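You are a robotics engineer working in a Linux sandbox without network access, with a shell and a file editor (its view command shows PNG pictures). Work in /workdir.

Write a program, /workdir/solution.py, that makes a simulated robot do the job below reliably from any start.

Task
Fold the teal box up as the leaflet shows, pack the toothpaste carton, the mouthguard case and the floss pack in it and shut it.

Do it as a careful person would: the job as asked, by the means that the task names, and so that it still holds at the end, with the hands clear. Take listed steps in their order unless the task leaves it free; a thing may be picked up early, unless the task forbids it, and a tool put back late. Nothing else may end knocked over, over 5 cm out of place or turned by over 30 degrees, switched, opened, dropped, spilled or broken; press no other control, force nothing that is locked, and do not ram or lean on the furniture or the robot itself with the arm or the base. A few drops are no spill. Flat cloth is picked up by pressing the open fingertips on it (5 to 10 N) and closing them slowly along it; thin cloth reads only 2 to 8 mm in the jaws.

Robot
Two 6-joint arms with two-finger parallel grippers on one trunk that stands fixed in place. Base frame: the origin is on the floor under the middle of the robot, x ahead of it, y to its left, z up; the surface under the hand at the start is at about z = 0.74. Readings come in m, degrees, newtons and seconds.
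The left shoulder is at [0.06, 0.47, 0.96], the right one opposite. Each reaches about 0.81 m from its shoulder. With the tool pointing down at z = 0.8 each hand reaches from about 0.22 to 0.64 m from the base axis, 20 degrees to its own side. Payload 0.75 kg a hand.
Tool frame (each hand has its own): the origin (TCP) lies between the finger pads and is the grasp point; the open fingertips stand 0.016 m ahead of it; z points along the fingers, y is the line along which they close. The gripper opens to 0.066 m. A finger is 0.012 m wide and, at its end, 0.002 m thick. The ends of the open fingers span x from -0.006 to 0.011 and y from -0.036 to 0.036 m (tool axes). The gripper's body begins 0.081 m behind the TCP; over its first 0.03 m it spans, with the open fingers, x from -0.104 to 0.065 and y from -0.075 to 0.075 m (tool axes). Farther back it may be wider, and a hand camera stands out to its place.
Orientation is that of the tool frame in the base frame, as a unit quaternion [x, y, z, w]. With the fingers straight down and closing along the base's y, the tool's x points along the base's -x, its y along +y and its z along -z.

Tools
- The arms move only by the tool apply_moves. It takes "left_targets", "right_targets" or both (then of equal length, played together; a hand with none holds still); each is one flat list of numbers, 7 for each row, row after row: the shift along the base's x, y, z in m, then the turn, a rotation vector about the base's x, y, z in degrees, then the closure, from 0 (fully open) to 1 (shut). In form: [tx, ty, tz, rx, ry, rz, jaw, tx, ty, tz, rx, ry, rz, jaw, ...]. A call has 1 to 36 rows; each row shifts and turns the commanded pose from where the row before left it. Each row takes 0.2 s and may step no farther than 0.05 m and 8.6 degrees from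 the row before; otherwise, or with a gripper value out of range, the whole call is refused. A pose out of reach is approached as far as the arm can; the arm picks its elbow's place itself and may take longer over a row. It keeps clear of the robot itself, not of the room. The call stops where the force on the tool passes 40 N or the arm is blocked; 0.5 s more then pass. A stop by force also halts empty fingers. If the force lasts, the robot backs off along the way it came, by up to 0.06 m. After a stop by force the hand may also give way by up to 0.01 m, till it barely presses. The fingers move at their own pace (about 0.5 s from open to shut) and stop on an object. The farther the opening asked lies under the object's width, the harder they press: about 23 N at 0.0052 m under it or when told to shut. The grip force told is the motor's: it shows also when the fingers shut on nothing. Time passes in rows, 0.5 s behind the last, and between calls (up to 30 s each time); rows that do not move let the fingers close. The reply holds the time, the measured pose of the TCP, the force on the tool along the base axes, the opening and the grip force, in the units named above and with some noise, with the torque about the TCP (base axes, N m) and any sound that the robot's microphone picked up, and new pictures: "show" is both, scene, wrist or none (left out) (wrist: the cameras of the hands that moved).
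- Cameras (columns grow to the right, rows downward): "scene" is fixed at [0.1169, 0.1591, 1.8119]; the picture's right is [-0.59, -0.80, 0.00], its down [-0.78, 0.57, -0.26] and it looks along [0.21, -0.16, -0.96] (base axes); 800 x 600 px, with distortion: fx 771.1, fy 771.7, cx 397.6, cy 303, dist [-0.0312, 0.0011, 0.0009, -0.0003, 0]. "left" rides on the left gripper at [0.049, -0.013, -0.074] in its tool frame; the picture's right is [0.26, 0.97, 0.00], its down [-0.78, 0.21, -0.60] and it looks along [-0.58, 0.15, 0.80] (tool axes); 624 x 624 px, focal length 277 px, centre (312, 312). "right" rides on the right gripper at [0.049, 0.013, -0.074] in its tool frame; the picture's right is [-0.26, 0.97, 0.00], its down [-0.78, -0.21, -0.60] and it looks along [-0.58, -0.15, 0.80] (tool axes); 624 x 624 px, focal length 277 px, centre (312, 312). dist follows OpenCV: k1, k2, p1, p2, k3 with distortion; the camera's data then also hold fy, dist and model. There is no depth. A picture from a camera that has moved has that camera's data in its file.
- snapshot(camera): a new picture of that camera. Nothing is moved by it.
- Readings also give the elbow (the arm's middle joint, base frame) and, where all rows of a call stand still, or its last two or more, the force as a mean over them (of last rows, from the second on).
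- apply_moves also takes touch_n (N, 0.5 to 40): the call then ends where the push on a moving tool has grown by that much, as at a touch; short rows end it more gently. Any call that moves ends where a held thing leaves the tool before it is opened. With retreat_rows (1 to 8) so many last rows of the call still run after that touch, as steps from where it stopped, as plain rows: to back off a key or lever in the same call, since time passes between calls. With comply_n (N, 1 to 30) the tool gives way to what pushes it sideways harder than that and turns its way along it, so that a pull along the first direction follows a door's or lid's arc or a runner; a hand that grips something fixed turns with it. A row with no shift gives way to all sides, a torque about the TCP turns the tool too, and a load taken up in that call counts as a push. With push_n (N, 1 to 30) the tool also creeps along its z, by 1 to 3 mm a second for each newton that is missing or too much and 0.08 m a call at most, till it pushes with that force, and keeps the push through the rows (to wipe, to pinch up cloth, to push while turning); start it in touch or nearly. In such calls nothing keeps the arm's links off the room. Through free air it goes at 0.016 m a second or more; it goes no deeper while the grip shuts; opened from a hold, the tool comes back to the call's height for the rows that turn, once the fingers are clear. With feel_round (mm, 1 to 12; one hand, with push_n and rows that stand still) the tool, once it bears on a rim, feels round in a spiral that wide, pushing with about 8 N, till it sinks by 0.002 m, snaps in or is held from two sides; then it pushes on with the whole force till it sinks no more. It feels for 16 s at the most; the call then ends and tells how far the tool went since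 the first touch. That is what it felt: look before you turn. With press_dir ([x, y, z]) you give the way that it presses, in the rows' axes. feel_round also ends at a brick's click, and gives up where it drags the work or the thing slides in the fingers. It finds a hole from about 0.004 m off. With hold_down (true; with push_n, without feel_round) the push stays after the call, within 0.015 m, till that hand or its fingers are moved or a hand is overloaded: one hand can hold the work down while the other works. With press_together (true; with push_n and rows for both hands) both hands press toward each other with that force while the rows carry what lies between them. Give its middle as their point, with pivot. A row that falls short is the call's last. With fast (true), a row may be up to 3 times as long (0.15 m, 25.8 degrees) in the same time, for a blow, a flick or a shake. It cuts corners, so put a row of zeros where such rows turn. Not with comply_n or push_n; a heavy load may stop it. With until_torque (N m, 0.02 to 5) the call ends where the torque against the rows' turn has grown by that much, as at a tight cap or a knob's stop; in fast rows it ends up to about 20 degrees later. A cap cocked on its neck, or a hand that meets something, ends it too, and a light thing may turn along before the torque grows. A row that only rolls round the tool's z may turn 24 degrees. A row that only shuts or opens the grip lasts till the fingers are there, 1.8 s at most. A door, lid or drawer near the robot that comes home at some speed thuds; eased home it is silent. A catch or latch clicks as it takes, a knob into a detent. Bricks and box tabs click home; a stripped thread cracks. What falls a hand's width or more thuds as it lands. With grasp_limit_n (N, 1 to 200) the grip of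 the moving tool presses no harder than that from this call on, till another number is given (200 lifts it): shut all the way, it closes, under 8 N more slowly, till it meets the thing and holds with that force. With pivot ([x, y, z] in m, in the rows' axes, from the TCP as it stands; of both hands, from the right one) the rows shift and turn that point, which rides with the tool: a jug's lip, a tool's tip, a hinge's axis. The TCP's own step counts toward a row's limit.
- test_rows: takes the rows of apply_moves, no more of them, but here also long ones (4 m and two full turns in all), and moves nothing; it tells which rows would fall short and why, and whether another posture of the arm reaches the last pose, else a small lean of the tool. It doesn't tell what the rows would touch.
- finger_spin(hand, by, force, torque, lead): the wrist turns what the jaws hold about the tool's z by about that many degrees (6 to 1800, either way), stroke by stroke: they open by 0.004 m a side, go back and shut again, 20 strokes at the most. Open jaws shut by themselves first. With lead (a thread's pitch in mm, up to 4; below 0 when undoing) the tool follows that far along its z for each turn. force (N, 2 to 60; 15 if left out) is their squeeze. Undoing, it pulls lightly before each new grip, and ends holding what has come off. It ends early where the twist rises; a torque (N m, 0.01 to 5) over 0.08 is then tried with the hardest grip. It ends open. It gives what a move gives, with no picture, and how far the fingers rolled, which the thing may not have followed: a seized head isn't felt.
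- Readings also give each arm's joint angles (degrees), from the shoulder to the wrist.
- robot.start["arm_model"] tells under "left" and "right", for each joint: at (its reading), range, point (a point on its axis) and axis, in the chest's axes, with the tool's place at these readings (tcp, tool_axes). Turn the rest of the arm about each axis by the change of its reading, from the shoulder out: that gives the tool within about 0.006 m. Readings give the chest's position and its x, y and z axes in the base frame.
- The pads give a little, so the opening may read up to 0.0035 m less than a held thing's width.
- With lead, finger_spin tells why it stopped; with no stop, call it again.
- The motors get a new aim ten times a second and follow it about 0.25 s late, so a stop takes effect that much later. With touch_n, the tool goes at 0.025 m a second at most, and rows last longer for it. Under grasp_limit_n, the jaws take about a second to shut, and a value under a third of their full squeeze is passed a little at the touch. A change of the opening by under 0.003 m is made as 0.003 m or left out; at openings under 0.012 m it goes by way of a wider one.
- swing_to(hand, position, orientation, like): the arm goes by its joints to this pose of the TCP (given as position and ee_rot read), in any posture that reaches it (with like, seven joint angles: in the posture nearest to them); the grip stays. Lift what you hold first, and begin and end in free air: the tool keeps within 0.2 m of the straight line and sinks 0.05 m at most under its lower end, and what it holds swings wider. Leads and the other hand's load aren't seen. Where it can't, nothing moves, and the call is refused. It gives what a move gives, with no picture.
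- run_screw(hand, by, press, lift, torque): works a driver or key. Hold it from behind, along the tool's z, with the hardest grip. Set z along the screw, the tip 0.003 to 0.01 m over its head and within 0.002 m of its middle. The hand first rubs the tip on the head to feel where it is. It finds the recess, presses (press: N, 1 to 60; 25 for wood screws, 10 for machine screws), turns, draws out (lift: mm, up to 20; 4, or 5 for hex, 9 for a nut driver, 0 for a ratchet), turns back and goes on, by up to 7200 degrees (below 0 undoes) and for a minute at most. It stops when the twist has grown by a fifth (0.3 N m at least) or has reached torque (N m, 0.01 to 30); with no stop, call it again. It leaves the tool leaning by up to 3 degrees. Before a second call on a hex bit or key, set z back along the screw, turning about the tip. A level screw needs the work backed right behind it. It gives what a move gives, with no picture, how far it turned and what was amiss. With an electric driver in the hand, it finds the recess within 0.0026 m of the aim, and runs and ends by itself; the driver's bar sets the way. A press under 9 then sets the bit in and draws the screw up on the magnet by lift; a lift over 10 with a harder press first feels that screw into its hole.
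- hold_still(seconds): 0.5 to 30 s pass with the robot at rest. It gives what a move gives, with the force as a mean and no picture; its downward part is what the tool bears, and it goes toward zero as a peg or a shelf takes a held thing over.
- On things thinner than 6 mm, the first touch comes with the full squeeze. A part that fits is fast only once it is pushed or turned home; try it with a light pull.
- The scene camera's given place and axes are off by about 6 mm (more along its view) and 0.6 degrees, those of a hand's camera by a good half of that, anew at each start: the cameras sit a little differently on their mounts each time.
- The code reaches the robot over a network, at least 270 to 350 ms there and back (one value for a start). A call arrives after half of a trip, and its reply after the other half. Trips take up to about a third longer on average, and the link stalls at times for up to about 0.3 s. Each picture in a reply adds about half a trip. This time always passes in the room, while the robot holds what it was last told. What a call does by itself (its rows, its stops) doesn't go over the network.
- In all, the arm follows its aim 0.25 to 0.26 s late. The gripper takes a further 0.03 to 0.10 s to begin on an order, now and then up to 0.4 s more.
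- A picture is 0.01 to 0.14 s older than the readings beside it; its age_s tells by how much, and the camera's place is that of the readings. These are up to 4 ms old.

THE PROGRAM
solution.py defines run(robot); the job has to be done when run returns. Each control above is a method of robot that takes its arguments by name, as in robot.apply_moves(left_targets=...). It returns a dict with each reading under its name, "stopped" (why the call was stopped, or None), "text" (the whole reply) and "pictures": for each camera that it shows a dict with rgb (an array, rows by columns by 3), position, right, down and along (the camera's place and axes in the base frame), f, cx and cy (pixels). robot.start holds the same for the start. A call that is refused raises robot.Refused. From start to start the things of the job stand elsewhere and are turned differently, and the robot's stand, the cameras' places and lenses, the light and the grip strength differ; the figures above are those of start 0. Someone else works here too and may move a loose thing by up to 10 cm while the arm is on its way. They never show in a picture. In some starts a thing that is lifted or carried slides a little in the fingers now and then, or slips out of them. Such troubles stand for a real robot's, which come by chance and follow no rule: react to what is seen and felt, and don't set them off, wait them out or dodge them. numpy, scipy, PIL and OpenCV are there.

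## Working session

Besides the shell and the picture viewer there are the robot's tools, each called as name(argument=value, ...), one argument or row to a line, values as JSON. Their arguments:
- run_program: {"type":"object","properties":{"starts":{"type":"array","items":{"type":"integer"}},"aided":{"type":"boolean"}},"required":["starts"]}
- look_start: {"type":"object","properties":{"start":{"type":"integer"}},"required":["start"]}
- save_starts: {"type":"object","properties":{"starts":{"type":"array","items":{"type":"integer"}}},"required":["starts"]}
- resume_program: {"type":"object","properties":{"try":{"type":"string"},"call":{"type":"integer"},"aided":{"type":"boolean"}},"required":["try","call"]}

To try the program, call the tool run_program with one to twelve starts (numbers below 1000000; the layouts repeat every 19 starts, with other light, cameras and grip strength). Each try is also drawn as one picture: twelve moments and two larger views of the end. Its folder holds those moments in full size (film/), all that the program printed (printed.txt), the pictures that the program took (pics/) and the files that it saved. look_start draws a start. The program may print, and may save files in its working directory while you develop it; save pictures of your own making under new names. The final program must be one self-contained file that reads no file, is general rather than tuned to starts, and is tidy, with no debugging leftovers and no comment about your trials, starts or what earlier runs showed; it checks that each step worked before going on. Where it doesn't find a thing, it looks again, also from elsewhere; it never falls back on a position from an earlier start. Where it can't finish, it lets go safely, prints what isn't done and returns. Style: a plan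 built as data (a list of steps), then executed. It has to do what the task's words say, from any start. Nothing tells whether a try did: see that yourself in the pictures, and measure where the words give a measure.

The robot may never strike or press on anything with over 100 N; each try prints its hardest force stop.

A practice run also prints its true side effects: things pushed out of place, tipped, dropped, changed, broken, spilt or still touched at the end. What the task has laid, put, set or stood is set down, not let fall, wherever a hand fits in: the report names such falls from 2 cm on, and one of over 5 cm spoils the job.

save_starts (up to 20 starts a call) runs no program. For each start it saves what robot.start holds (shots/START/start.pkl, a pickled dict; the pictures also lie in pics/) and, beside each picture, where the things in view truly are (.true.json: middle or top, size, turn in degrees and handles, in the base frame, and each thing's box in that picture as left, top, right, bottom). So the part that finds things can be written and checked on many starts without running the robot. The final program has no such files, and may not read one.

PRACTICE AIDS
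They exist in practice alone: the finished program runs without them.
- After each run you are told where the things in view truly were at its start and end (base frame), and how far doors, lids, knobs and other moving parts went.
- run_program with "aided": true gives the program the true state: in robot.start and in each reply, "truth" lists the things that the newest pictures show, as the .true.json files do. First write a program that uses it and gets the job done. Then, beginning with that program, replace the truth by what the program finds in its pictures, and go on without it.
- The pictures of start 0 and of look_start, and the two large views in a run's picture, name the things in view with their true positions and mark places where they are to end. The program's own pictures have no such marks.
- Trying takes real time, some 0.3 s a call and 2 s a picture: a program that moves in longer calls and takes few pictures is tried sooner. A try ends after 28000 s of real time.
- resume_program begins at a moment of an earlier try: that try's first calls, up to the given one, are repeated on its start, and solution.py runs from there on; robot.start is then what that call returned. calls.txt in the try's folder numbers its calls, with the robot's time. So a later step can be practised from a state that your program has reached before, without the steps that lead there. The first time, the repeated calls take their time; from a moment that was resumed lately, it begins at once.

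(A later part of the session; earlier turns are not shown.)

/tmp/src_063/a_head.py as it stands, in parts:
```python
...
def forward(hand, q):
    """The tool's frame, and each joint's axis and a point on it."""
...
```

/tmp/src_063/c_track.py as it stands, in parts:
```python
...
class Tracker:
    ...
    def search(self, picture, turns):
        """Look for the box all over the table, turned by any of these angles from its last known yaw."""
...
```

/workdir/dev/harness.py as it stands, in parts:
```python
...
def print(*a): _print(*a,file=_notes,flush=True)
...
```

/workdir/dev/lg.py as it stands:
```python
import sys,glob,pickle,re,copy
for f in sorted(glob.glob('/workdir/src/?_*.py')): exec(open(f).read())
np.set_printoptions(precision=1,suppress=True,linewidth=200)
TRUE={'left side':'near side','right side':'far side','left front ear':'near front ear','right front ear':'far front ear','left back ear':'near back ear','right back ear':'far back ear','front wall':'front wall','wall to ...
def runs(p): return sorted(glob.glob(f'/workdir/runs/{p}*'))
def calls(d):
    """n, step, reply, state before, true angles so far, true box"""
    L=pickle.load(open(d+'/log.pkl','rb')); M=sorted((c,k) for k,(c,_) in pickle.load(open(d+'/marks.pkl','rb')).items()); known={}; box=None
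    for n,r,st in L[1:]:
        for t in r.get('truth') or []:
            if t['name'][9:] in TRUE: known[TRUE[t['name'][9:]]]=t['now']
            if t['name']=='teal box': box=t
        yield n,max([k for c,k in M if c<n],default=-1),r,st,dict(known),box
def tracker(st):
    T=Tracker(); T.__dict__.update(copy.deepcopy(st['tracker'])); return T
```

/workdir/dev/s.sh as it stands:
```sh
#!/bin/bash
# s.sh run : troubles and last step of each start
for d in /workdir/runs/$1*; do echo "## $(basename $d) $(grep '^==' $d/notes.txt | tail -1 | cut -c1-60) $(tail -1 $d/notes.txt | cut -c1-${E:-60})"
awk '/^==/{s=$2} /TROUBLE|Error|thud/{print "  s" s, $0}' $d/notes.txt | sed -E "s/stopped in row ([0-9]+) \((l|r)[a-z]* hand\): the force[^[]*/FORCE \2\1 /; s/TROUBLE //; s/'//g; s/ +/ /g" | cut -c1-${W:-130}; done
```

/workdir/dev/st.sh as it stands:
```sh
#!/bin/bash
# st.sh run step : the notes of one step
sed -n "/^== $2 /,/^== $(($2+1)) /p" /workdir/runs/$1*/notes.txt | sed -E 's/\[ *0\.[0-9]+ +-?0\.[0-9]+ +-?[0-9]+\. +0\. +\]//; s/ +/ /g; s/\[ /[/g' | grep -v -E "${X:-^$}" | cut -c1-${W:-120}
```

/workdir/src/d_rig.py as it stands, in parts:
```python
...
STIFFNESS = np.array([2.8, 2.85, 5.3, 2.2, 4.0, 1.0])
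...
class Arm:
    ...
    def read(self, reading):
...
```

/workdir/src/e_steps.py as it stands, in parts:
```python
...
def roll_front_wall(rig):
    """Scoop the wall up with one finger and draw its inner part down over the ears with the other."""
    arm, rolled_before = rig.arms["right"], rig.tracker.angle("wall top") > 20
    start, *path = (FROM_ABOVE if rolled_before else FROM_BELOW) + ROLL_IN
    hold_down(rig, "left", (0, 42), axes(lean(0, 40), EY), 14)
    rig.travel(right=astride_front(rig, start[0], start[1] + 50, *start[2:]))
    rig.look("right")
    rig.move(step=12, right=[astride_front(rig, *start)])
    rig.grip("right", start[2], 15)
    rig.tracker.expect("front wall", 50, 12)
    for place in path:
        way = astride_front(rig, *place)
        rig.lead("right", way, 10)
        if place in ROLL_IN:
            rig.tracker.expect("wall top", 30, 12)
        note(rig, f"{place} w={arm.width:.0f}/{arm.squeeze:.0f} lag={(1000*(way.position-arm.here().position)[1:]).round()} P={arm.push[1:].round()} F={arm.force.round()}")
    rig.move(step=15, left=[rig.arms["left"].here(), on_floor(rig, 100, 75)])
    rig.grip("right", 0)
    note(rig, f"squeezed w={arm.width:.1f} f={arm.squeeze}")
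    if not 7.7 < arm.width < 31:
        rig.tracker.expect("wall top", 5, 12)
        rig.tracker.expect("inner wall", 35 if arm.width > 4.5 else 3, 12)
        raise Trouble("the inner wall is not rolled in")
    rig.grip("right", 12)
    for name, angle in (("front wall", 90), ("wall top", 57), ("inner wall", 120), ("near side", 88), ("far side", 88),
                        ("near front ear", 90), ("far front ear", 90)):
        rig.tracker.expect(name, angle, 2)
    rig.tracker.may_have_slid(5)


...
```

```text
truly, at the start (base frame, m): teal box middle [0.382, 0.154, 0.741], turned 28.0 degrees; toothpaste carton middle [0.553, -0.02, 0.753], turned 20.0 degrees; teal box inside top [0.381, 0.156, 0.743], turned 28.0 degrees; mouthguard case middle [0.348, -0.224, 0.752], turned -106.0 degrees; floss pack middle [0.441, -0.207, 0.75], turned -100.0 degrees; teal box left side middle [0.281, 0.102, 0.741], turned to -0.0 degrees (shut 90.0, open 0.0); teal box left back ear middle [0.234, 0.193, 0.741], turned to 0.0 degrees (shut 90.0, open 0.0); teal box back wall middle [0.334, 0.246, 0.741], turned to -0.0 degrees (shut 90.0, open 0.0); teal box left front ear middle [0.329, 0.011, 0.741], turned to -0.0 degrees (shut 90.0, open 0.0); teal box front wall middle [0.43, 0.063, 0.741], turned to -0.0 degrees (shut 90.0, open 0.0); teal box wall top middle [0.443, 0.036, 0.741], turned to -0.0 degrees (shut 90.0, open 0.0); teal box inner wall middle [0.457, 0.01, 0.741], turned to -0.0 degrees (shut 90.0, open 0.0); teal box right side middle [0.482, 0.206, 0.741], turned to -0.0 degrees (shut 90.0, open 0.0); teal box right back ear middle [0.434, 0.297, 0.741], turned to 0.0 degrees (shut 90.0, open 0.0); teal box left lid wing middle [0.196, 0.288, 0.741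], turned to 0.0 degrees (shut 90.0, open 0.0); teal box lid middle [0.289, 0.332, 0.741], turned to 0.0 degrees (shut 90.0, open 0.0)
truly, at the end (base frame, m): teal box middle [0.339, 0.101, 0.741], turned -1.0 degrees; toothpaste carton middle [0.341, 0.143, 0.756], turned 176.0 degrees; teal box inside top [0.339, 0.102, 0.743], turned -1.0 degrees; mouthguard case middle [0.36, 0.085, 0.755], turned -93.0 degrees; floss pack middle [0.299, 0.087, 0.753], turned -90.0 degrees; teal box left lid wing middle [0.256, 0.106, 0.772], turned to 89.2 degrees (shut 90.0, open 0.0); teal box left side middle [0.252, 0.102, 0.768], turned to 89.8 degrees (shut 90.0, open 0.0); teal box left back ear middle [0.282, 0.175, 0.768], turned to 89.5 degrees (shut 90.0, open 0.0); new sieve middle [0.3, -0.65, 0.766], turned -90.0 degrees; teal box lid middle [0.339, 0.108, 0.792], turned to 94.1 degrees (shut 90.0, open 0.0); teal box back wall middle [0.34, 0.178, 0.768], turned to 87.7 degrees (shut 90.0, open 0.0); teal box wall top middle [0.338, 0.027, 0.794], turned to 93.7 degrees (shut 90.0, open 0.0); teal box lid flap middle [0.338, 0.035, 0.768], turned to 85.6 degrees (shut 90.0, open 0.0); teal box inner wall middle [0.338, 0.031, 0.768], turned to 85.5 degrees (shut 90.0, open 0.0); teal box right back ear middle [0.397, 0.173, 0.768], turned to 89.5 degrees (shut 90.0, open 0.0); teal box front wall middle [0.338, 0.024, 0.768], turned to 89.5 degrees (shut 90.0, open 0.0)
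truly, parts that move: teal box left side turns from 90 (shut) to 0 (open) degrees: -0 at the start, -0 to 145.5 on the way, 89.8 at the end; teal box left back ear turns from 90 (shut) to 0 (open) degrees: 0 at the start, -20.1 to 162.9 on the way, 89.5 at the end; teal box back wall turns from 90 (shut) to 0 (open) degrees: -0 at the start, -3 to 90.6 on the way, 87.7 at the end; teal box left front ear turns from 90 (shut) to 0 (open) degrees: -0 at the start, -19.9 to 151.7 on the way, 89.6 at the end; teal box front wall turns from 90 (shut) to 0 (open) degrees: -0 at the start, -2.1 to 91.7 on the way, 89.5 at the end; teal box wall top turns from 90 (shut) to 0 (open) degrees: -0 at the start, -0.1 to 97.4 on the way, 93.7 at the end; teal box inner wall turns from 90 (shut) to 0 (open) degrees: -0 at the start, -0.8 to 103 on the way, 85.5 at the end; teal box right side turns from 90 (shut) to 0 (open) degrees: -0 at the start, -0 to 147 on the way, 89.8 at the end

start 122: the program ran to its end; ended at 820 s after 400 calls; force stops 3, the hardest at 40 N; side effects: none; picture: runs/064_start122/film.png
truly, at the start (base frame, m): teal box middle [0.411, 0.144, 0.741], turned -19.0 degrees; toothpaste carton middle [0.632, -0.104, 0.753], turned 74.0 degrees; teal box inside top [0.412, 0.146, 0.743], turned -19.0 degrees; mouthguard case middle [0.542, -0.115, 0.752], turned -80.0 degrees; floss pack middle [0.464, -0.17, 0.75], turned -86.0 degrees; new sieve middle [0.35, -0.65, 0.766], turned -90.0 degrees; teal box left side middle [0.304, 0.18, 0.741], turned to -0.0 degrees (shut 90.0, open 0.0); teal box left front ear middle [0.272, 0.083, 0.741], turned to -0.0 degrees (shut 90.0, open 0.0); teal box front wall middle [0.378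, 0.046, 0.741], turned to -0.0 degrees (shut 90.0, open 0.0); teal box wall top middle [0.369, 0.018, 0.741], turned to -0.0 degrees (shut 90.0, open 0.0); teal box inner wall middle [0.36, -0.01, 0.741], turned to -0.0 degrees (shut 90.0, open 0.0); teal box left back ear middle [0.337, 0.277, 0.741], turned to 0.0 degrees (shut 90.0, open 0.0); teal box back wall middle [0.444, 0.242, 0.741], turned to -0.0 degrees (shut 90.0, open 0.0); teal box right side middle [0.519, 0.108, 0.741], turned to -0.0 degrees (shut 90.0, open 0.0); teal box right front ear middle [0.486, 0.011, 0.741], turned to -0.0 degrees (shut 90.0, open 0.0); teal box right back ear middle [0.551, 0.205, 0.741], turned to 0.0 degrees (shut 90.0, open 0.0)
truly, at the end (base frame, m): teal box middle [0.422, 0.157, 0.742], turned 10.0 degrees; toothpaste carton middle [0.524, -0.393, 0.753], turned 89.0 degrees; teal box inside top [0.421, 0.159, 0.743], turned 10.0 degrees; mouthguard case middle [0.417, -0.439, 0.752], turned -180.0 degrees; floss pack middle [0.296, -0.329, 0.75], turned -91.0 degrees; teal box lid flap middle [0.37, 0.447, 0.742], turned to 0.0 degrees (shut 90.0, open 0.0); teal box left lid wing middle [0.285, 0.341, 0.742], turned to 0.1 degrees (shut 90.0, open 0.0); teal box lid middle [0.386, 0.355, 0.741], turned to 0.0 degrees (shut 90.0, open 0.0); teal box right lid wing middle [0.487, 0.377, 0.742], turned to 0.3 degrees (shut 90.0, open 0.0); teal box left back ear middle [0.312, 0.241, 0.768], turned to -11.0 degrees (shut 90.0, open 0.0); new sieve middle [0.35, -0.65, 0.766], turned -90.0 degrees; teal box back wall middle [0.404, 0.259, 0.742], turned to -0.0 degrees (shut 90.0, open 0.0); teal box right back ear middle [0.493, 0.274, 0.768], turned to 0.4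 degrees (shut 90.0, open 0.0)
truly, parts that move: teal box left side turns from 90 (shut) to 0 (open) degrees: -0 at the start, -0 to 147.9 on the way, 87.3 at the end; teal box left front ear turns from 90 (shut) to 0 (open) degrees: -0 at the start, -27.3 to 0.1 on the way, -10.9 at the end; teal box front wall turns from 90 (shut) to 0 (open) degrees: -0 at the start, -0 to 0.2 on the way, 0.1 at the end; teal box wall top turns from 90 (shut) to 0 (open) degrees: -0 at the start, -0.1 to -0 on the way, -0 at the end; teal box inner wall turns from 90 (shut) to 0 (open) degrees: -0 at the start, -0 to 0.1 on the way, 0 at the end; teal box left back ear turns from 90 (shut) to 0 (open) degrees: 0 at the start, -27.6 to 0 on the way, -11 at the end; teal box back wall turns from 90 (shut) to 0 (open) degrees: -0 at the start, -0.1 to 0.5 on the way, -0 at the end; teal box right side turns from 90 (shut) to 0 (open) degrees: -0 at the start, -0 to 142.3 on the way, 81.1 at the end

start 208: the program ran to its end; ended at 1759 s after 911 calls; force stops 0; side effects: none; picture: runs/064_start208/film.png
truly, at the start (base frame, m): teal box middle [0.373, 0.133, 0.741], turned 9.0 degrees; toothpaste carton middle [0.373, -0.138, 0.753], turned 19.0 degrees; teal box inside top [0.373, 0.134, 0.743], turned 9.0 degrees; mouthguard case middle [0.444, -0.232, 0.752], turned 106.0 degrees; floss pack middle [0.516, -0.096, 0.75], turned -11.0 degrees; teal box left side middle [0.262, 0.114, 0.741], turned to -0.0 degrees (shut 90.0, open 0.0); teal box front wall middle [0.39, 0.031, 0.741], turned to -0.0 degrees (shut 90.0, open 0.0); teal box left front ear middle [0.279, 0.013, 0.741], turned to -0.0 degrees (shut 90.0, open 0.0); teal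 box back wall middle [0.356, 0.235, 0.741], turned to -0.0 degrees (shut 90.0, open 0.0); teal box wall top middle [0.395, 0.001, 0.741], turned to -0.0 degrees (shut 90.0, open 0.0); teal box left back ear middle [0.245, 0.215, 0.741], turned to 0.0 degrees (shut 90.0, open 0.0); teal box right side middle [0.485, 0.151, 0.741], turned to -0.0 degrees (shut 90.0, open 0.0); teal box inner wall middle [0.4, -0.028, 0.741], turned to -0.0 degrees (shut 90.0, open 0.0); teal box right front ear middle [0.502, 0.05, 0.741], turned to -0.0 degrees (shut 90.0, open 0.0); teal box right back ear middle [0.468, 0.253, 0.741], turned to 0.0 degrees (shut 90.0, open 0.0); teal box lid middle [0.34, 0.331, 0.741], turned to 0.0 degrees (shut 90.0, open 0.0)
truly, at the end (base frame, m): teal box middle [0.342, 0.097, 0.741], turned 0.0 degrees; toothpaste carton middle [0.339, 0.136, 0.756], turned -1.0 degrees; teal box inside top [0.342, 0.099, 0.743], turned 0.0 degrees; mouthguard case middle [0.365, 0.08, 0.755], turned 89.0 degrees; floss pack middle [0.302, 0.081, 0.753], turned 0.0 degrees; new sieve middle [0.3, -0.65, 0.766], turned -90.0 degrees
truly, parts that move: teal box left side turns from 90 (shut) to 0 (open) degrees: -0 at the start, -0 to 146.2 on the way, 89.6 at the end; teal box front wall turns from 90 (shut) to 0 (open) degrees: -0 at the start, -2.4 to 90.6 on the way, 89.5 at the end; teal box left front ear turns from 90 (shut) to 0 (open) degrees: -0 at the start, -21.6 to 152.1 on the way, 89.6 at the end; teal box back wall turns from 90 (shut) to 0 (open) degrees: -0 at the start, -1.2 to 90.6 on the way, 87.7 at the end; teal box wall top turns from 90 (shut) to 0 (open) degrees: -0 at the start, -1.7 to 91.9 on the way, 91.7 at the end;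 teal box left back ear turns from 90 (shut) to 0 (open) degrees: 0 at the start, -21.8 to 163.6 on the way, 89.5 at the end; teal box right side turns from 90 (shut) to 0 (open) degrees: -0 at the start, -0 to 147.7 on the way, 89.6 at the end; teal box inner wall turns from 90 (shut) to 0 (open) degrees: -0 at the start, -0 to 107.5 on the way, 87.5 at the end

start 209: the program ran to its end; ended at 1670 s after 882 calls; force stops 0; side effects: none; picture: runs/064_start209/film.png
truly, at the start (base frame, m): teal box middle [0.332, 0.114, 0.741], turned -10.0 degrees; toothpaste carton middle [0.253, -0.136, 0.753], turned -16.0 degrees; teal box inside top [0.332, 0.116, 0.743], turned -10.0 degrees; mouthguard case middle [0.487, -0.256, 0.752], turned 124.0 degrees; floss pack middle [0.434, -0.159, 0.75], turned -126.0 degrees; teal box inner wall middle [0.303, -0.046, 0.741], turned to -0.0 degrees (shut 90.0, open 0.0); teal box wall top middle [0.308, -0.017, 0.741], turned to -0.0 degrees (shut 90.0, open 0.0); teal box front wall middle [0.313, 0.013, 0.741], turned to -0.0 degrees (shut 90.0, open 0.0); teal box left side middle [0.22, 0.134, 0.741], turned to -0.0 degrees (shut 90.0, open 0.0); teal box left front ear middle [0.202, 0.034, 0.741], turned to -0.0 degrees (shut 90.0, open 0.0); teal box right front ear middle [0.425, -0.007, 0.741], turned to -0.0 degrees (shut 90.0, open 0.0); teal box back wall middle [0.35, 0.216, 0.741], turned to -0.0 degrees (shut 90.0, open 0.0); teal box left back ear middle [0.239, 0.235, 0.741], turned to 0.0 degrees (shut 90.0, open 0.0); teal box right side middle [0.443, 0.094, 0.741], turned to -0.0 degrees (shut 90.0, open 0.0); teal box right back ear middle [0.461, 0.195, 0.741],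 turned to 0.0 degrees (shut 90.0, open 0.0); teal box lid middle [0.367, 0.313, 0.741], turned to 0.0 degrees (shut 90.0, open 0.0)
truly, at the end (base frame, m): teal box middle [0.345, 0.099, 0.741], turned 0.0 degrees; toothpaste carton middle [0.339, 0.135, 0.756], turned -179.0 degrees; teal box inside top [0.345, 0.101, 0.743], turned 0.0 degrees; mouthguard case middle [0.37, 0.081, 0.755], turned -89.0 degrees; floss pack middle [0.31, 0.091, 0.753], turned -89.0 degrees
truly, parts that move: teal box inner wall turns from 90 (shut) to 0 (open) degrees: -0 at the start, -0 to 123.4 on the way, 89.9 at the end; teal box wall top turns from 90 (shut) to 0 (open) degrees: -0 at the start, -0.3 to 90.4 on the way, 89.3 at the end; teal box front wall turns from 90 (shut) to 0 (open) degrees: -0 at the start, -0.5 to 91 on the way, 89.5 at the end; teal box left side turns from 90 (shut) to 0 (open) degrees: -0 at the start, -0 to 145 on the way, 89.7 at the end; teal box left front ear turns from 90 (shut) to 0 (open) degrees: -0 at the start, -18.5 to 151.3 on the way, 89.6 at the end; teal box right front ear turns from 90 (shut) to 0 (open) degrees: -0 at the start, -20.1 to 151.2 on the way, 89.6 at the end; teal box back wall turns from 90 (shut) to 0 (open) degrees: -0 at the start, -3.3 to 90.6 on the way, 87.8 at the end; teal box left back ear turns from 90 (shut) to 0 (open) degrees: 0 at the start, -18.7 to 162.7 on the way, 89.6 at the end

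start 211: the program ran to its end; ended at 765 s after 386 calls; force stops 0; side effects: none; picture: runs/064_start211/film.png
truly, at the start (base frame, m): teal box middle [0.325, 0.129, 0.741], turned 13.0 degrees; toothpaste carton middle [0.444, -0.095, 0.753], turned -7.0 degrees; teal box inside top [0.325, 0.131, 0.743], turned 13.0 degrees; mouthguard case middle [0.409, -0.198, 0.752], turned 62.0 degrees; floss pack middle [0.527, -0.234, 0.75], turned -80.0 degrees; teal box right side middle [0.436, 0.154, 0.741], turned to -0.0 degrees (shut 90.0, open 0.0); teal box right back ear middle [0.413, 0.254, 0.741], turned to 0.0 degrees (shut 90.0, open 0.0); teal box back wall middle [0.303, 0.23, 0.741], turned to -0.0 degrees (shut 90.0, open 0.0); teal box right front ear middle [0.458, 0.054, 0.741], turned to -0.0 degrees (shut 90.0, open 0.0); teal box front wall middle [0.348, 0.029, 0.741], turned to -0.0 degrees (shut 90.0, open 0.0); teal box right lid wing middle [0.381, 0.351, 0.741], turned to 0.0 degrees (shut 90.0, open 0.0); teal box lid middle [0.282, 0.326, 0.741], turned to 0.0 degrees (shut 90.0, open 0.0); teal box left side middle [0.215, 0.105, 0.741], turned to -0.0 degrees (shut 90.0, open 0.0); teal box wall top middle [0.354, -0.001, 0.741], turned to -0.0 degrees (shut 90.0, open 0.0); teal box left back ear middle [0.193, 0.205, 0.741], turned to 0.0 degrees (shut 90.0, open 0.0); teal box inner wall middle [0.36, -0.029, 0.741], turned to -0.0 degrees (shut 90.0, open 0.0)
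truly, at the end (base frame, m): teal box middle [0.354, -0.01, 0.742], turned 0.0 degrees; toothpaste carton middle [0.534, -0.397, 0.753], turned 91.0 degrees; teal box inside top [0.354, -0.008, 0.743], turned 0.0 degrees; mouthguard case middle [0.423, -0.446, 0.752], turned -2.0 degrees; floss pack middle [0.302, -0.335, 0.75], turned -90.0 degrees; teal box lid middle [0.354, 0.191, 0.741], turned to 0.0 degrees (shut 90.0, open 0.0); teal box lid flap middle [0.354, 0.285, 0.742], turned to 0.0 degrees (shut 90.0, open 0.0); teal box right lid wing middle [0.456, 0.195, 0.742], turned to 0.2 degrees (shut 90.0, open 0.0); teal box left lid wing middle [0.252, 0.195, 0.742], turned to 0.1 degrees (shut 90.0, open 0.0); teal box back wall middle [0.354, 0.093, 0.742], turned to -0.0 degrees (shut 90.0, open 0.0); teal box right back ear middle [0.414, 0.064, 0.771], turned to 90.0 degrees (shut 90.0, open 0.0); teal box left back ear middle [0.294, 0.063, 0.771], turned to 90.1 degrees (shut 90.0, open 0.0); teal box right side middle [0.443, -0.01, 0.768], turned to 84.7 degrees (shut 90.0, open 0.0); teal box left side middle [0.265, -0.01, 0.768], turned to 82.9 degrees (shut 90.0, open 0.0); leaflet middle [0.682, 0.18, 0.873], turned -95.0 degrees; new sieve middle [0.3, -0.65, 0.766], turned -90.0 degrees
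truly, parts that move: teal box right side turns from 90 (shut) to 0 (open) degrees: -0 at the start, -0 to 148.4 on the way, 84.7 at the end; teal box right back ear turns from 90 (shut) to 0 (open) degrees: 0 at the start, -27.8 to 160.9 on the way, 90 at the end; teal box back wall turns from 90 (shut) to 0 (open) degrees: -0 at the start, -0.8 to 0.2 on the way, -0 at the end; teal box right front ear turns from 90 (shut) to 0 (open) degrees: -0 at the start, -27.8 to -0 on the way, -9.5 at the end; teal box front wall turns from 90 (shut) to 0 (open) degrees: -0 at the start, -2.4 to 0.2 on the way, 0 at the end; teal box right lid wing turns from 90 (shut) to 0 (open) degrees: 0 at the start, 0 to 0.2 on the way, 0.2 at the end; teal box lid turns from 90 (shut) to 0 (open) degrees: 0 at the start, -0.2 to 0 on the way, 0 at the end; teal box left side turns from 90 (shut) to 0 (open) degrees: -0 at the start, -0 to 144 on the way, 82.9 at the end
```

```bash
cd /workdir && W=150 dev/s.sh 064
```

```text
## 064_start122 == 5 fold the near side up call 169 t=None FAILED
 s5 194 FORCE l3 [fold_up, stand_up, stroke] [0.401 0.158 7. 0. ]
 s5 283 the near side does not stand up [fold_up] [0.42 0.155 8. 0. ]
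 s5 307 FORCE l4 [fold_up, bend_over, go] [ 0.419 0.157 10. 0. ] ns=142 nfe=-14 nbe=-14
 s5 347 the near side does not stand up [fold_up] [0.419 0.162 9. 0. ]
 s5 368 FORCE l3 [fold_up, bend_over, go] [ 0.411 0.157 10. 0. ] ns=91
 s5 400 the near side does not stand up [fold_up] [ 0.422 0.157 10. 0. ]
## 064_start200 == 19 END call 937 [ 0.348  0.096 -0.58 ] == 19 END call 937 [ 0.348  0.096 -0.58 ]
 s5 295 FORCE l5 [fold_up, bend_over, go] [0.405 0.163 6. 0. ] ns=142 nfe=-14 nbe=-14
 s10 556 FORCE l2 [fold_up, stand_up, stroke] [ 0.345 -0.031 -2. 0. ] flap=6
## 064_start201 == 19 END call 903 [ 0.347  0.104 -0.973] == 19 END call 903 [ 0.347  0.104 -0.973]
## 064_start202 == 19 END call 953 [ 0.355  0.103 -1.022] == 19 END call 953 [ 0.355  0.103 -1.022]
 s12 753 FORCE l1 [fold_up, stand_up, sweep] [0.403 0.012 0. 0. ]
 s12 771 FORCE l15 [fold_up, stand_up, stroke] [0.394 0.022 1. 0. ]
## 064_start203 == 19 END call 943 [ 0.353  0.101 -1.543] == 19 END call 943 [ 0.353  0.101 -1.543]
 s12 785 the near wing does not stand up [fold_up] [0.397 0.008 0. 0. ]
 s15 853 the mouthguard case has moved [pack, carry] [ 0.347 -0.012 -1. 0. ]
 s15 876 the mouthguard case is not in its place in the box [pack] [ 0.348 -0.01 -1. 0. ]
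## 064_start204 == 19 END call 968 [ 0.345  0.098 -0.892] == 19 END call 968 [ 0.345  0.098 -0.892]
 s5 334 FORCE l1 [fold_up, bend_over, unpin] [0.407 0.158 8. 0. ] ns=134 nfe=-3 nbe=-3
## 064_start207 == 19 END call 971 [ 0.351  0.099 -0.414] == 19 END call 971 [ 0.351  0.099 -0.414]
 s1 8 the toothpaste carton is not where it was [set_aside, carry] [0.3 0.05 7. 0. ]
 s5 326 FORCE l1 [fold_up, bend_over, unpin] [0.409 0.157 8. 0. ] ns=136 nfe=-7 nbe=-7
 s18 933 the box is not where it was [shut_lid, check] [0.352 0.1 0. 0. ] back=26
## 064_start208 == 19 END call 911 [ 0.347  0.099 -0.5  ] == 19 END call 911 [ 0.347  0.099 -0.5  ]
## 064_start209 == 19 END call 882 [ 0.351  0.102 -0.175] == 19 END call 882 [ 0.351  0.102 -0.175]
 s1 12 the toothpaste carton has moved [set_aside, carry] [ 0.332 0.114 -10. 0. ]
## 064_start211 == 7 fold the front ears in call 339 t=None FAILED
 s7 348 the box is not where it was [fold_ears, hold_down, check] [ 0.354 -0.01 0. 0. ]
 s7 355 the box is not where it was [fold_ears, hold_down, check] [ 0.354 -0.01 0. 0. ]
 s7 362 the box is not where it was [fold_ears, hold_down, check] [ 0.354 -0.01 0. 0. ]
 s7 369 the box is not where it was [fold_ears, hold_down, check] [ 0.354 -0.01 0. 0. ]
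 s7 376 the box is not where it was [fold_ears, hold_down, check] [ 0.354 -0.01 0. 0. ]
 s7 383 the box is not where it was [fold_ears, hold_down, check] [ 0.354 -0.01 0. 0. ]
## 064_start216 == 9 roll the front wall over the ears and click it in call  FAILED
 s5 267 FORCE l5 [fold_up, bend_over, go] [0.408 0.154 6. 0. ] ns=142 nfe=-13 nbe=-13
 s9 536 the card is not under the fingers [lock_front_wall, leave_front_wall, press] [ 0.347 0.003 -2. 0. ] fbe=93 top=55
 s9 546 the box is not where it was [lock_front_wall, roll_front_wall, hold_down] [ 0.267 -0.4 44. 61. ] ns=80 fs=80 nfe=86 ffe=84 fbe=83 front=28 top
 s9 552 a place is out of reach [lock_front_wall, roll_front_wall, hold_down] [ 0.267 -0.401 44. 61. ]
 s9 555 a place is out of reach [lock_front_wall, roll_front_wall, hold_down] [ 0.267 -0.401 45. 61. ]
 s9 561 a place is out of reach [lock_front_wall, roll_front_wall, hold_down] [ 0.267 -0.402 45. 61. ]
 s9 567 a place is out of reach [lock_front_wall, roll_front_wall, hold_down] [ 0.267 -0.402 45. 61. ]
## 064_start232 == 19 END call 906 [ 0.344  0.101 -0.731] == 19 END call 906 [ 0.344  0.101 -0.731]
 s4 106 the box does not slide to its place [slide_box] [0.35 0.13 2. 0. ]
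 s8 399 FORCE r3 [lift_inner_wall, stroke, go] [ 0.348 -0.005 0. 0. ] top=3 inner=2
```

```bash
cd /workdir && for d in runs/064_*; do echo "${d: -3} $(sed -n '/^== 9 /,/^== 10 /p' $d/notes.txt | grep -E 'HEARD|squeezed|bore' | sed -E 's/\[ *0\.[0-9]+ +-?0\.[0-9]+ +-?[0-9]+\. +0\. +\]//; s/bore \[[^]]*\] \[[^]]*\]/B/; s/(ns|fs|nfe|ffe|nbe|fbe)=[-0-9]+//g; s/^ *[0-9]+ //; s/squeezed/S/; s/ f=[0-9.]+//; s/HEARD/H/' | tr -s ' \n' ' ' | cut -c1-330)"; done
```

```text
122 
200 S w=9.2 top=55 inner=124 B [ 0.352 -0.001 -1. 2. ] top=70 inner=108 S 8.6 inner=111 B top=74 inner=107 S 8.6 B top=76 inner=104 S 8.4 H click, click B [ 0.353 -0.002 -1. 1. ] top=80 inner=100 
201 S w=8.3 top=56 B [0.358 0.008 0. 3. ] top=70 inner=107 S 8.6 [0.358 0.008 0. 1. ] inner=111 H click, click B top=90 inner=90 
202 S w=8.2 top=56 B [0.357 0.01 2. 1. ] top=70 inner=109 S 8.2 H click, click B top=91 inner=90 
203 S w=8.2 top=57 B [0.357 0.015 1. 2. ] top=70 inner=108 S 8.6 inner=111 H click, click B top=92 inner=89 
204 S w=9.2 top=54 B [ 0.368 0.01 -4. 4. ] top=70 inner=107 S 8.4 [ 0.367 0.01 -3. 1. ] inner=111 H click, click B [ 0.367 0.01 -3. 1. ] top=87 inner=93 
207 S w=8.4 front=90 inner=116 B [0.369 0.002 0. 3. ] top=70 inner=108 S 8.4 inner=110 H click, click B [0.369 0.002 0. 1. ] top=91 inner=90 
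208 S w=9.2 top=73 inner=108 H click, click B [ 0.376 0.02 -2. 1. ] top=90 inner=89 
209 S w=8.4 [0.351 0. 0. 0. ] top=57 B [ 0.351 -0.002 0. 2. ] top=70 inner=109 S 8.7 [ 0.351 -0.002 1. 2. ] inner=111 back=-2 H click, click B [ 0.351 -0.002 1. 1. ] top=90 inner=90 
211 
216 S w=19.9 top=42 inner=123 B top=53 inner=121 S 13.3 B top=56 S 11.9 B S 9.1 top=58 B top=55 inner=120 S 8.8 top=59 
232 S w=21.3 top=92 inner=70 B [0.361 0.023 2. 1. ] top=72 inner=102 S 13.2 B H click, click S 9.0 top=81 inner=99 B top=95 inner=84 
```

```bash
cd /workdir && W=140 dev/st.sh 064_start211 7 | head -8; W=140 X="see|rest" dev/st.sh 064_start122 5 | cut -c1-140; W=140 dev/st.sh 064_start203 15
```

```text
== 7 fold the front ears in call 339 t=None
 348 see left 0.45 d[-1.6 2.4 -0. ]
 348 TROUBLE the box is not where it was ['fold_ears', 'hold_down', 'check'] 
 355 see left 0.55 d[-1.5 2.3 -0. ]
 355 TROUBLE the box is not where it was ['fold_ears', 'hold_down', 'check'] 
 362 see left 0.50 d[-1.5 2.2 -0. ]
 362 TROUBLE the box is not where it was ['fold_ears', 'hold_down', 'check'] 
 369 see left 0.50 d[-1.4 2.1 -0. ]
== 5 fold the near side up call 169 t=None
194 STOP stopped in row 3 (left hand): the force on the tool passed its limit at 40 N (the readings are from after the stop); the commanded 
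 194 TROUBLE stopped in row 3 (left hand): the force on the tool passed its limit at 40 N (th ['fold_up', 'stand_up', 'stroke'] 
 200 judged near side 6.0 scene 
 204 judged near side 4.0 left 
 217 w 61.6 P17 2:61/6 8:61/6 11:61/5 14:60/8 17:60/8 24:59/5 33:58/5 42:44/0 ns=20
 234 w 60.2 P17 2:60/7 8:59/8 11:58/6 14:58/5 17:57/8 24:55/7 33:51/6 42:45/4 ns=66
 238 crept 
 252 judged near side 35.0 left 
 266 sweep 45/6 28/6 9/3 5/10 5/10 7/0 ns=127
 278 over 65/0/P15 44/0/P15 29/0/P15 17/0/P13 9/10/P12 ns=144 nfe=-15 nbe=-15
 283 judged near side 40.0 scene ns=84 nfe=-3 nbe=-3
 283 TROUBLE the near side does not stand up ['fold_up'] 
 293 judged near side 40.0 scene 
 297 judged near side 76.0 left 
304 STOP stopped in row 4 (left hand): the held thing left the tool; the commanded pose is now the measured one
305 STOP stopped in row 1 (left hand): the held thing left the tool; the commanded pose is now the measured one
307 STOP stopped in row 4 (left hand): the force on the tool passed its limit at 40 N (the readings are from after the stop); the commanded 
 307 TROUBLE stopped in row 4 (left hand): the force on the tool passed its limit at 40 N (th ['fold_up', 'bend_over', 'go'] ns=142 nfe=-14 
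 329 judged near side 40.0 scene ns=84 nfe=-3 nbe=-3
 333 judged near side 76.0 left 
341 STOP stopped in row 1 (left hand): the held thing left the tool; the commanded pose is now the measured one
 342 over 65/0/P15 44/0/P15 29/0/P13 18/6/P10 8/12/P9 ns=147 nfe=-22 nbe=-22
 347 judged near side 40.0 scene ns=87 nfe=-10 nbe=-10
 347 TROUBLE the near side does not stand up ['fold_up'] 
 357 judged near side 40.0 scene 
 361 judged near side 82.0 left 
368 STOP stopped in row 3 (left hand): the force on the tool passed its limit at 40 N (the readings are from after the stop); the commanded 
 368 TROUBLE stopped in row 3 (left hand): the force on the tool passed its limit at 40 N (th ['fold_up', 'bend_over', 'go'] ns=91
 382 judged near side 40.0 scene ns=87
 386 judged near side 71.0 left 
 395 over 64/0/P14 43/0/P13 28/0/P10 16/0/P7 8/7/P7 ns=143 nfe=-14 nbe=-14
 400 judged near side 44.0 scene ns=87 nfe=-11 nbe=-11
 400 TROUBLE the near side does not stand up ['fold_up'] 
FAILED
== 15 pack the mouthguard case call 844 t=None
 847 scene mouth [0.42 -0.44 -177.7 ] d [-2. 4.] 2
 849 see right 0.00 d[-0.3 -3.2 0.5]
 849 right mouth [0.416 -0.449 -180.7 ] d [-6. -5.] -1
 851 see right 0.00 d[-0.3 -3.2 0.5]
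 851 right mouth [0.417 -0.449 -177.9 ] d [-5. -5.] 2
 851 grasp mouthguard case (0, 0) 180 [0.371 -0.031 89.465] 
 853 see right 0.00 d[-0.3 -3.2 0.5]
 853 right mouth [0.451 -0.399 -180.4 ] d [-7. -6.] -1
 853 TROUBLE the mouthguard case has moved ['pack', 'carry'] 
 860 scene mouth [0.458 -0.39 -179.7 ] d [-0. 3.] -1
 862 see right 0.00 d[1.9 1.1 -0.3]
 862 right mouth [0.453 -0.4 -178.1 ] d [-5. -7.] 1
 864 see right 0.00 d[1.9 1.1 -0.3]
 864 right mouth [0.453 -0.398 -178.5 ] d [-5. -5.] 1
 864 grasp mouthguard case (14, 0) 180 [0.372 -0.027 88.679] 
 866 see right 0.00 d[1.9 1.1 -0.3]
 866 right mouth [0.452 -0.398 -178.5 ] d [-6. -5.] 1
 868 see right 0.00 d[1.9 1.1 -0.3]
 868 right mouth [0.452 -0.398 -175.5 ] d [-7. -5.] 4
 870 holds 55.0 8.4 
 873 down 55.4 5.8 lag [-1.55 -4.316 -6.829] 
 876 right mouth [0.372 -0.015 -85.321] d [-1. 3.] 8 tilt 29
 876 TROUBLE the mouthguard case is not in its place in the box ['pack'] 
 883 scene mouth [0.378 -0.023 -95.921] d [5. -5.] -3 tilt 29
== 16 pack the floss pack call 883 t=None
```

```bash
cd /workdir && cat > /tmp/bo.py <<'EOF'
import glob,re
for s,k in ((4,'fs'),(5,'ns'),(11,'fw'),(12,'nw'),(10,'flap')):
    out=[]
    for d in sorted(glob.glob('/workdir/runs/06[34]_*')):
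        t=open(d+'/notes.txt').read(); m=re.search(rf'^== {s} .*?(?=^== |\Z)',t,re.S|re.M)
        if not m: continue
        cur=None; now='?'; seen=set()
        for l in m[0].split('\n'):
            a=re.search(rf' {k}=(-?\d+)(?!\()\b',l)
            if a and 'see' not in l: now=a[1]
            if ' over ' in l or (s==10 and ' sweep ' in l and 'NO' not in l): cur=re.findall(r'\d+/\d+(?:/P\d+)?',l)[-1]+':'+now
            j=re.search(r'(?:judged|measured) \w+ ?\w* ([\d.]+)',l)
            if j and cur and ' left' not in l: out.append(f'{cur}>{now}({float(j[1]):.0f})'); cur=None
    print(k,*out[:34],'\n')
EOF
python3 /tmp/bo.py
```

```text
fs 10/11/P15:147>87(86) 9/10/P15:146>86(86) 9/10/P15:146>86(88) 8/11/P15:142>84(82) 10/11/P15:146>86(88) 9/11/P15:146>86(83) 10/10/P15:146>86(88) 9/10/P15:146>86(83) 9/10/P15:146>86(84) 10/10/P15:144>86(87) 10/10/P15:146>87(89) 8/10/P15:140>82(86) 8/12/P15:144>85(85) 10/10/P15:144>85(87) 8/12/P15:144>85(87) 9/9/P15:142>83(86) 10/10/P15:146>86(88) 10/10/P15:146>86(84) 7/12/P15:146>86(87) 8/12/P15:144>85(84) 10/10/P15:147>87(86) 7/11/P15:139>80(82) 10/10/P15:146>86(88) 

ns 13/10/P14:143>83(81) 11/12/P14:142>82(80) 12/11/P13:144>83(84) 7/10/P10:141>83(82) 9/9/P13:142>83(82) 9/11/P14:147>87(83) 10/10/P14:144>86(85) 10/10/P13:145>86(88) 9/8/P10:140>81(78) 12/11/P12:141>83(82) 9/10/P12:144>84(40) 8/12/P9:147>87(40) 8/7/P7:143>87(44) 9/10/P15:143>84(84) 9/12/P15:146>86(84) 12/12/P15:142>82(82) 11/12/P15:142>82(80) 13/10/P15:144>84(81) 13/10/P15:144>84(78) 12/11/P15:143>83(79) 12/10/P14:142>83(82) 13/10/P15:144>83(82) 

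fw 9/15/P15:152>88(91) 10/16/P15:158>92(93) 9/19/P15:152>88(90) 10/14/P15:156>90(93) 10/13/P15:157>91(93) 10/13/P15:159>93(90) 9/16/P15:159>92(92) 10/15/P15:158>91(98) 10/13/P15:157>92(94) 9/16/P15:156>90(92) 9/17/P15:156>90(87) 7/11/P15:147>85(90) 10/13/P15:161>93(95) 10/16/P15:159>92(96) 10/15/P15:160>93(95) 10/16/P15:160>92(95) 

nw 4/0/P7:127>74(79) 6/3/P7:132>76(78) 5/5/P7:142>83(82) 5/4/P7:134>83(82) 5/0/P7:126>83(82) 5/2/P7:128>76(81) 5/0/P7:125>76(79) 5/0/P7:127>76(81) 5/0/P7:124>76(79) 5/0/P7:125>76(79) 5/0/P7:127>76(79) 2/16/P7:131>74(74) 6/0/P7:125>75(74) 5/0/P7:126>75(74) 6/0/P7:125>75(74) 5/0/P7:125>75(74) 4/1/P7:127>75(74) 9/13/P10:157>90(90) 9/15/P7:154>89(90) 5/0/P7:126>73(74) 5/0/P7:125>74(76) 5/0/P7:126>74(82) 5/4/P7:138>80(83) 7/4/P7:137>81(79) 9/12/P7:155>88(87) 10/16/P14:158>92(93) 9/13/P14:156>91(91) 9/13/P7:154>89(90) 9/15/P15:154>88(84) 9/14/P15:157>90(86) 9/17/P15:157>89(90) 9/12/P15:156>89(90) 9/17/P15:157>89(89) 10/16/P15:158>91(92) 

flap 7/0:100>56(56) 9/3:106>58(58) 6/0:99>55(59) 7/0:97>54(57) 6/1:98>56(59) 7/0:101>57(60) 6/1:98>55(56) 8/0:98>55(54) 8/4:105>58(62) 7/3:101>56(56) 7/1:97>55(52) 7/0:97>54(58) 9/1:100>56(60) 7/0:99>56(61) 7/0:99>55(59) 8/3:101>56(56) 
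```

```bash
cd /workdir && cat > /tmp/f12.py <<'EOF'
exec(open('/workdir/dev/lg.py').read())
def model(h,a):
    tool, joint_axes, points = forward(h, a['goal'])
    slopes = np.hstack([np.cross(joint_axes, tool[:3, 3] - points), joint_axes])
    return np.linalg.lstsq(slopes, STIFFNESS * a['slack'], rcond=0.02)[0][:3]+a['push']
for d in runs('064'):
    C=list(calls(d)); 
    for S in (5,12):
      idx=[i for i,c in enumerate(C) if c[1]==S and c[2]['args'][0]=='hold_still' and c[2]['args'][1]['seconds']==1]
      out=[]
      for i in idx[:2]:
        out.append(' '.join(f"{np.linalg.norm(C[j][2]['left_contact_force']):.0f}({np.linalg.norm(model('left',C[j][3]['arms']['left'])):.0f})" for j in range(i-3,i+2)))
      if out: print(d[-3:],S,' | '.join(out))
    for n,s,r,st,kn,box in C:
        if r.get('stopped') and 'force' in r['stopped'] and s in(5,12,10): print('   stop',s,n,r['stopped'][11:17],np.array(r['left_contact_force']),model('left',st['arms']['left']),st['arms']['left']['force'])
EOF
python3 /tmp/f12.py
```

```text
122 5 19(19) 17(19) 20(30) 20(30) 2(30) | 29(30) 29(30) 24(30) 24(30) 27(30)
   stop 5 194 row 3  [-1.8  2.6  0.5] [ 11.1 -11.8 -25.7] [-6.5  5.5 28.9]
   stop 5 307 row 4  [ 8.6 -5.3  3.7] [ 20.6 -10.7 -18.3] [-14.    7.6  25.7]
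   stop 5 368 row 3  [11.  -9.3  2.8] [ 17.6 -10.6 -18.9] [-18.9  15.6  29.9]
200 5 16(19) 15(19) 24(31) 21(31) 22(31)
200 12 16(19) 15(19) 20(31) 20(31) 19(31) | 27(30) 26(32) 33(32) 32(32) 35(32)
   stop 5 295 row 5  [ 3.9 -2.3  7.4] [ 20.  -10.6 -21.8] [-15.    8.2  22.2]
   stop 10 556 row 2  [ 7.1 -5.6  3.8] [ 11.7 -11.6 -25.1] [-14.4  15.6  34.3]
201 5 15(19) 14(19) 21(31) 20(31) 24(31) | 18(29) 24(31) 28(31) 27(31) 22(31)
201 12 15(19) 15(19) 17(31) 17(31) 20(31) | 20(30) 26(32) 31(32) 29(32) 30(32)
202 5 15(19) 14(19) 22(32) 22(32) 21(32) | 27(29) 25(31) 38(32) 35(32) 26(32)
202 12 14(19) 13(19) 16(28) 15(28) 17(28) | 22(28) 22(28) 26(28) 23(28) 25(28)
   stop 12 753 row 1  [ 0.5 -3.2  3. ] [ -0.3  -1.6 -25.5] [-7.   7.5 20.7]
   stop 12 771 row 15 [-0.7 -3.4  6.5] [ 11.1 -11.  -10.1] [ 2.  -1.4  5.6]
203 5 17(19) 16(19) 21(31) 20(31) 22(31) | 25(29) 26(31) 36(32) 29(32) 29(32)
203 12 15(19) 13(19) 25(31) 23(31) 22(31) | 25(29) 26(31) 33(31) 31(31) 30(31)
204 5 17(19) 14(19) 25(31) 23(31) 21(31) | 26(29) 30(31) 35(31) 31(31) 29(31)
204 12 16(18) 15(18) 19(31) 19(31) 23(31) | 23(29) 25(31) 31(32) 32(32) 32(32)
   stop 5 334 row 1  [-2.5  1.3  1.1] [-8.5  7.8  9.7] [-13.3   5.7  25.3]
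207 5 11(19) 10(19) 19(31) 19(31) 21(31) | 26(31) 11(32) 32(32) 31(32) 2(32)
207 12 13(19) 14(19) 19(32) 19(32) 20(32) | 24(29) 23(31) 29(31) 28(31) 4(31)
   stop 5 326 row 1  [ 1.3 -1.6 -1.3] [ 20.2 -10.7 -21.9] [-10.3   4.7  29. ]
208 5 16(19) 16(19) 23(31) 23(31) 20(31) | 29(29) 29(31) 35(31) 31(31) 28(31)
208 12 15(18) 15(18) 23(31) 17(31) 24(31) | 22(29) 16(30) 29(31) 28(31) 30(31)
209 5 13(19) 13(19) 21(31) 19(31) 22(31) | 23(29) 26(31) 33(31) 30(31) 5(31)
209 12 15(19) 15(19) 19(31) 20(31) 23(31) | 20(29) 23(31) 30(31) 27(31) 5(31)
211 5 16(19) 15(19) 21(31) 20(31) 20(31) | 24(30) 28(32) 36(32) 34(32) 34(32)
216 5 17(19) 16(19) 24(31) 23(31) 3(31)
   stop 5 267 row 5  [ 9.1 -5.7  5.4] [ 19.7 -10.2 -21.8] [ 7.7 -4.1  2.2]
232 5 15(19) 15(19) 20(31) 20(31) 19(31) | 27(29) 22(31) 32(31) 32(31) 30(31)
232 12 16(18) 15(18) 20(31) 18(31) 18(31) | 27(29) 26(31) 32(32) 30(32) 25(32)
```

```bash
cd /workdir && cat > /tmp/f13.py <<'EOF'
exec(open('/workdir/dev/lg.py').read())
for run,a,b in (('064_start207',322,326),('064_start204',331,334),('064_start216',264,267),('064_start202',750,753)):
  print(run)
  for n,s,r,st,kn,box in calls(runs(run)[0]):
    if a<=n<=b:
        c,ar=r['args']; T=np.reshape(ar.get('left_targets',np.zeros(7)),(-1,7))
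        print(n,c[:5],len(T),'sum',T[:,:3].sum(0)*1000,'row1',T[0,:3]*1000,'open',((1-T[[0,-1],6])*66),'w',round(r['left_grip_width']*1000,1),'F',np.array(r['left_contact_force']),(r['stopped'] or '')[11:62])
EOF
python3 /tmp/f13.py
```

```text
064_start207
322 apply 4 sum [ 7.4  0.9 -3.4] row1 [ 2.5  0.3 -1.1] open [30. 18.] w 18.2 F [-11.9   6.2  21.7] 
323 apply 5 sum [ 4.9  1.5 -4.7] row1 [ 1.4  0.9 -1.4] open [18.  5.] w 17.8 F [ 9.7 -5.5  1.8] row 1 (left hand): the held thing left the tool; th
324 apply 5 sum [  0.3   8.5 -26. ] row1 [ -3.2   8.  -22.7] open [18.  5.] w 13.3 F [-10.9   6.1  29.7] 
325 hold_ 1 sum [0. 0. 0.] row1 [0. 0. 0.] open [66. 66.] w 11.2 F [-10.3   4.7  29. ] 
326 apply 1 sum [0. 0. 0.] row1 [0. 0. 0.] open [14.2 14.2] w 15.0 F [ 1.3 -1.6 -1.3] row 1 (left hand): the force on the tool passed its
064_start204
331 apply 5 sum [ 4.9  1.5 -4.7] row1 [ 1.4  0.9 -1.4] open [18.  5.] w 11.1 F [-18.8   9.5  27.5] 
332 hold_ 1 sum [0. 0. 0.] row1 [0. 0. 0.] open [66. 66.] w 9.7 F [-16.3   7.2  25.8] 
333 apply 1 sum [0. 0. 0.] row1 [0. 0. 0.] open [12.7 12.7] w 13.7 F [-13.3   5.7  25.3] 
334 apply 10 sum [-36.9 -13.8  30.1] row1 [ 1.  -6.7 20.3] open [12.7 66. ] w 13.7 F [-2.5  1.3  1.1] row 1 (left hand): the force on the tool passed its
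064_start216
264 apply 5 sum [14.2 -0.2 -0.3] row1 [ 3.6 -0.1  0. ] open [45. 30.] w 31.5 F [-13.5   9.4  23.1] 
265 apply 4 sum [ 7.7  0.3 -3.6] row1 [ 2.6  0.1 -1.2] open [30. 18.] w 18.2 F [-13.7  10.   21.8] 
266 apply 5 sum [ 4.9  1.3 -4.7] row1 [ 1.4  0.9 -1.4] open [18.  5.] w 18.2 F [ 7.7 -4.1  2.2] row 1 (left hand): the held thing left the tool; th
267 apply 5 sum [  0.    7.8 -26.6] row1 [ -3.5   7.4 -23.3] open [18.  5.] w 8.4 F [ 9.1 -5.7  5.4] row 5 (left hand): the force on the tool passed its
064_start202
750 apply 8 sum [-19.8  -1.2 -17.2] row1 [ 2.7 -0.3  5.6] open [45. 66.] w 65.9 F [ 7.8 -7.3 -7.1] 
751 apply 1 sum [  3.8   3.2 -10.4] row1 [  3.8   3.2 -10.4] open [66. 66.] w 65.9 F [-7.5  7.3  3.3] 
752 apply 2 sum [ -2.5   2.6 -10.7] row1 [-0.8  0.8 -5.4] open [66. 66.] w 65.1 F [-7.   7.5 20.7] 
753 apply 1 sum [ 3.3  5.4 -9.3] row1 [ 3.3  5.4 -9.3] open [66. 66.] w 65.5 F [ 0.5 -3.2  3. ] row 1 (left hand): the force on the tool passed its
```

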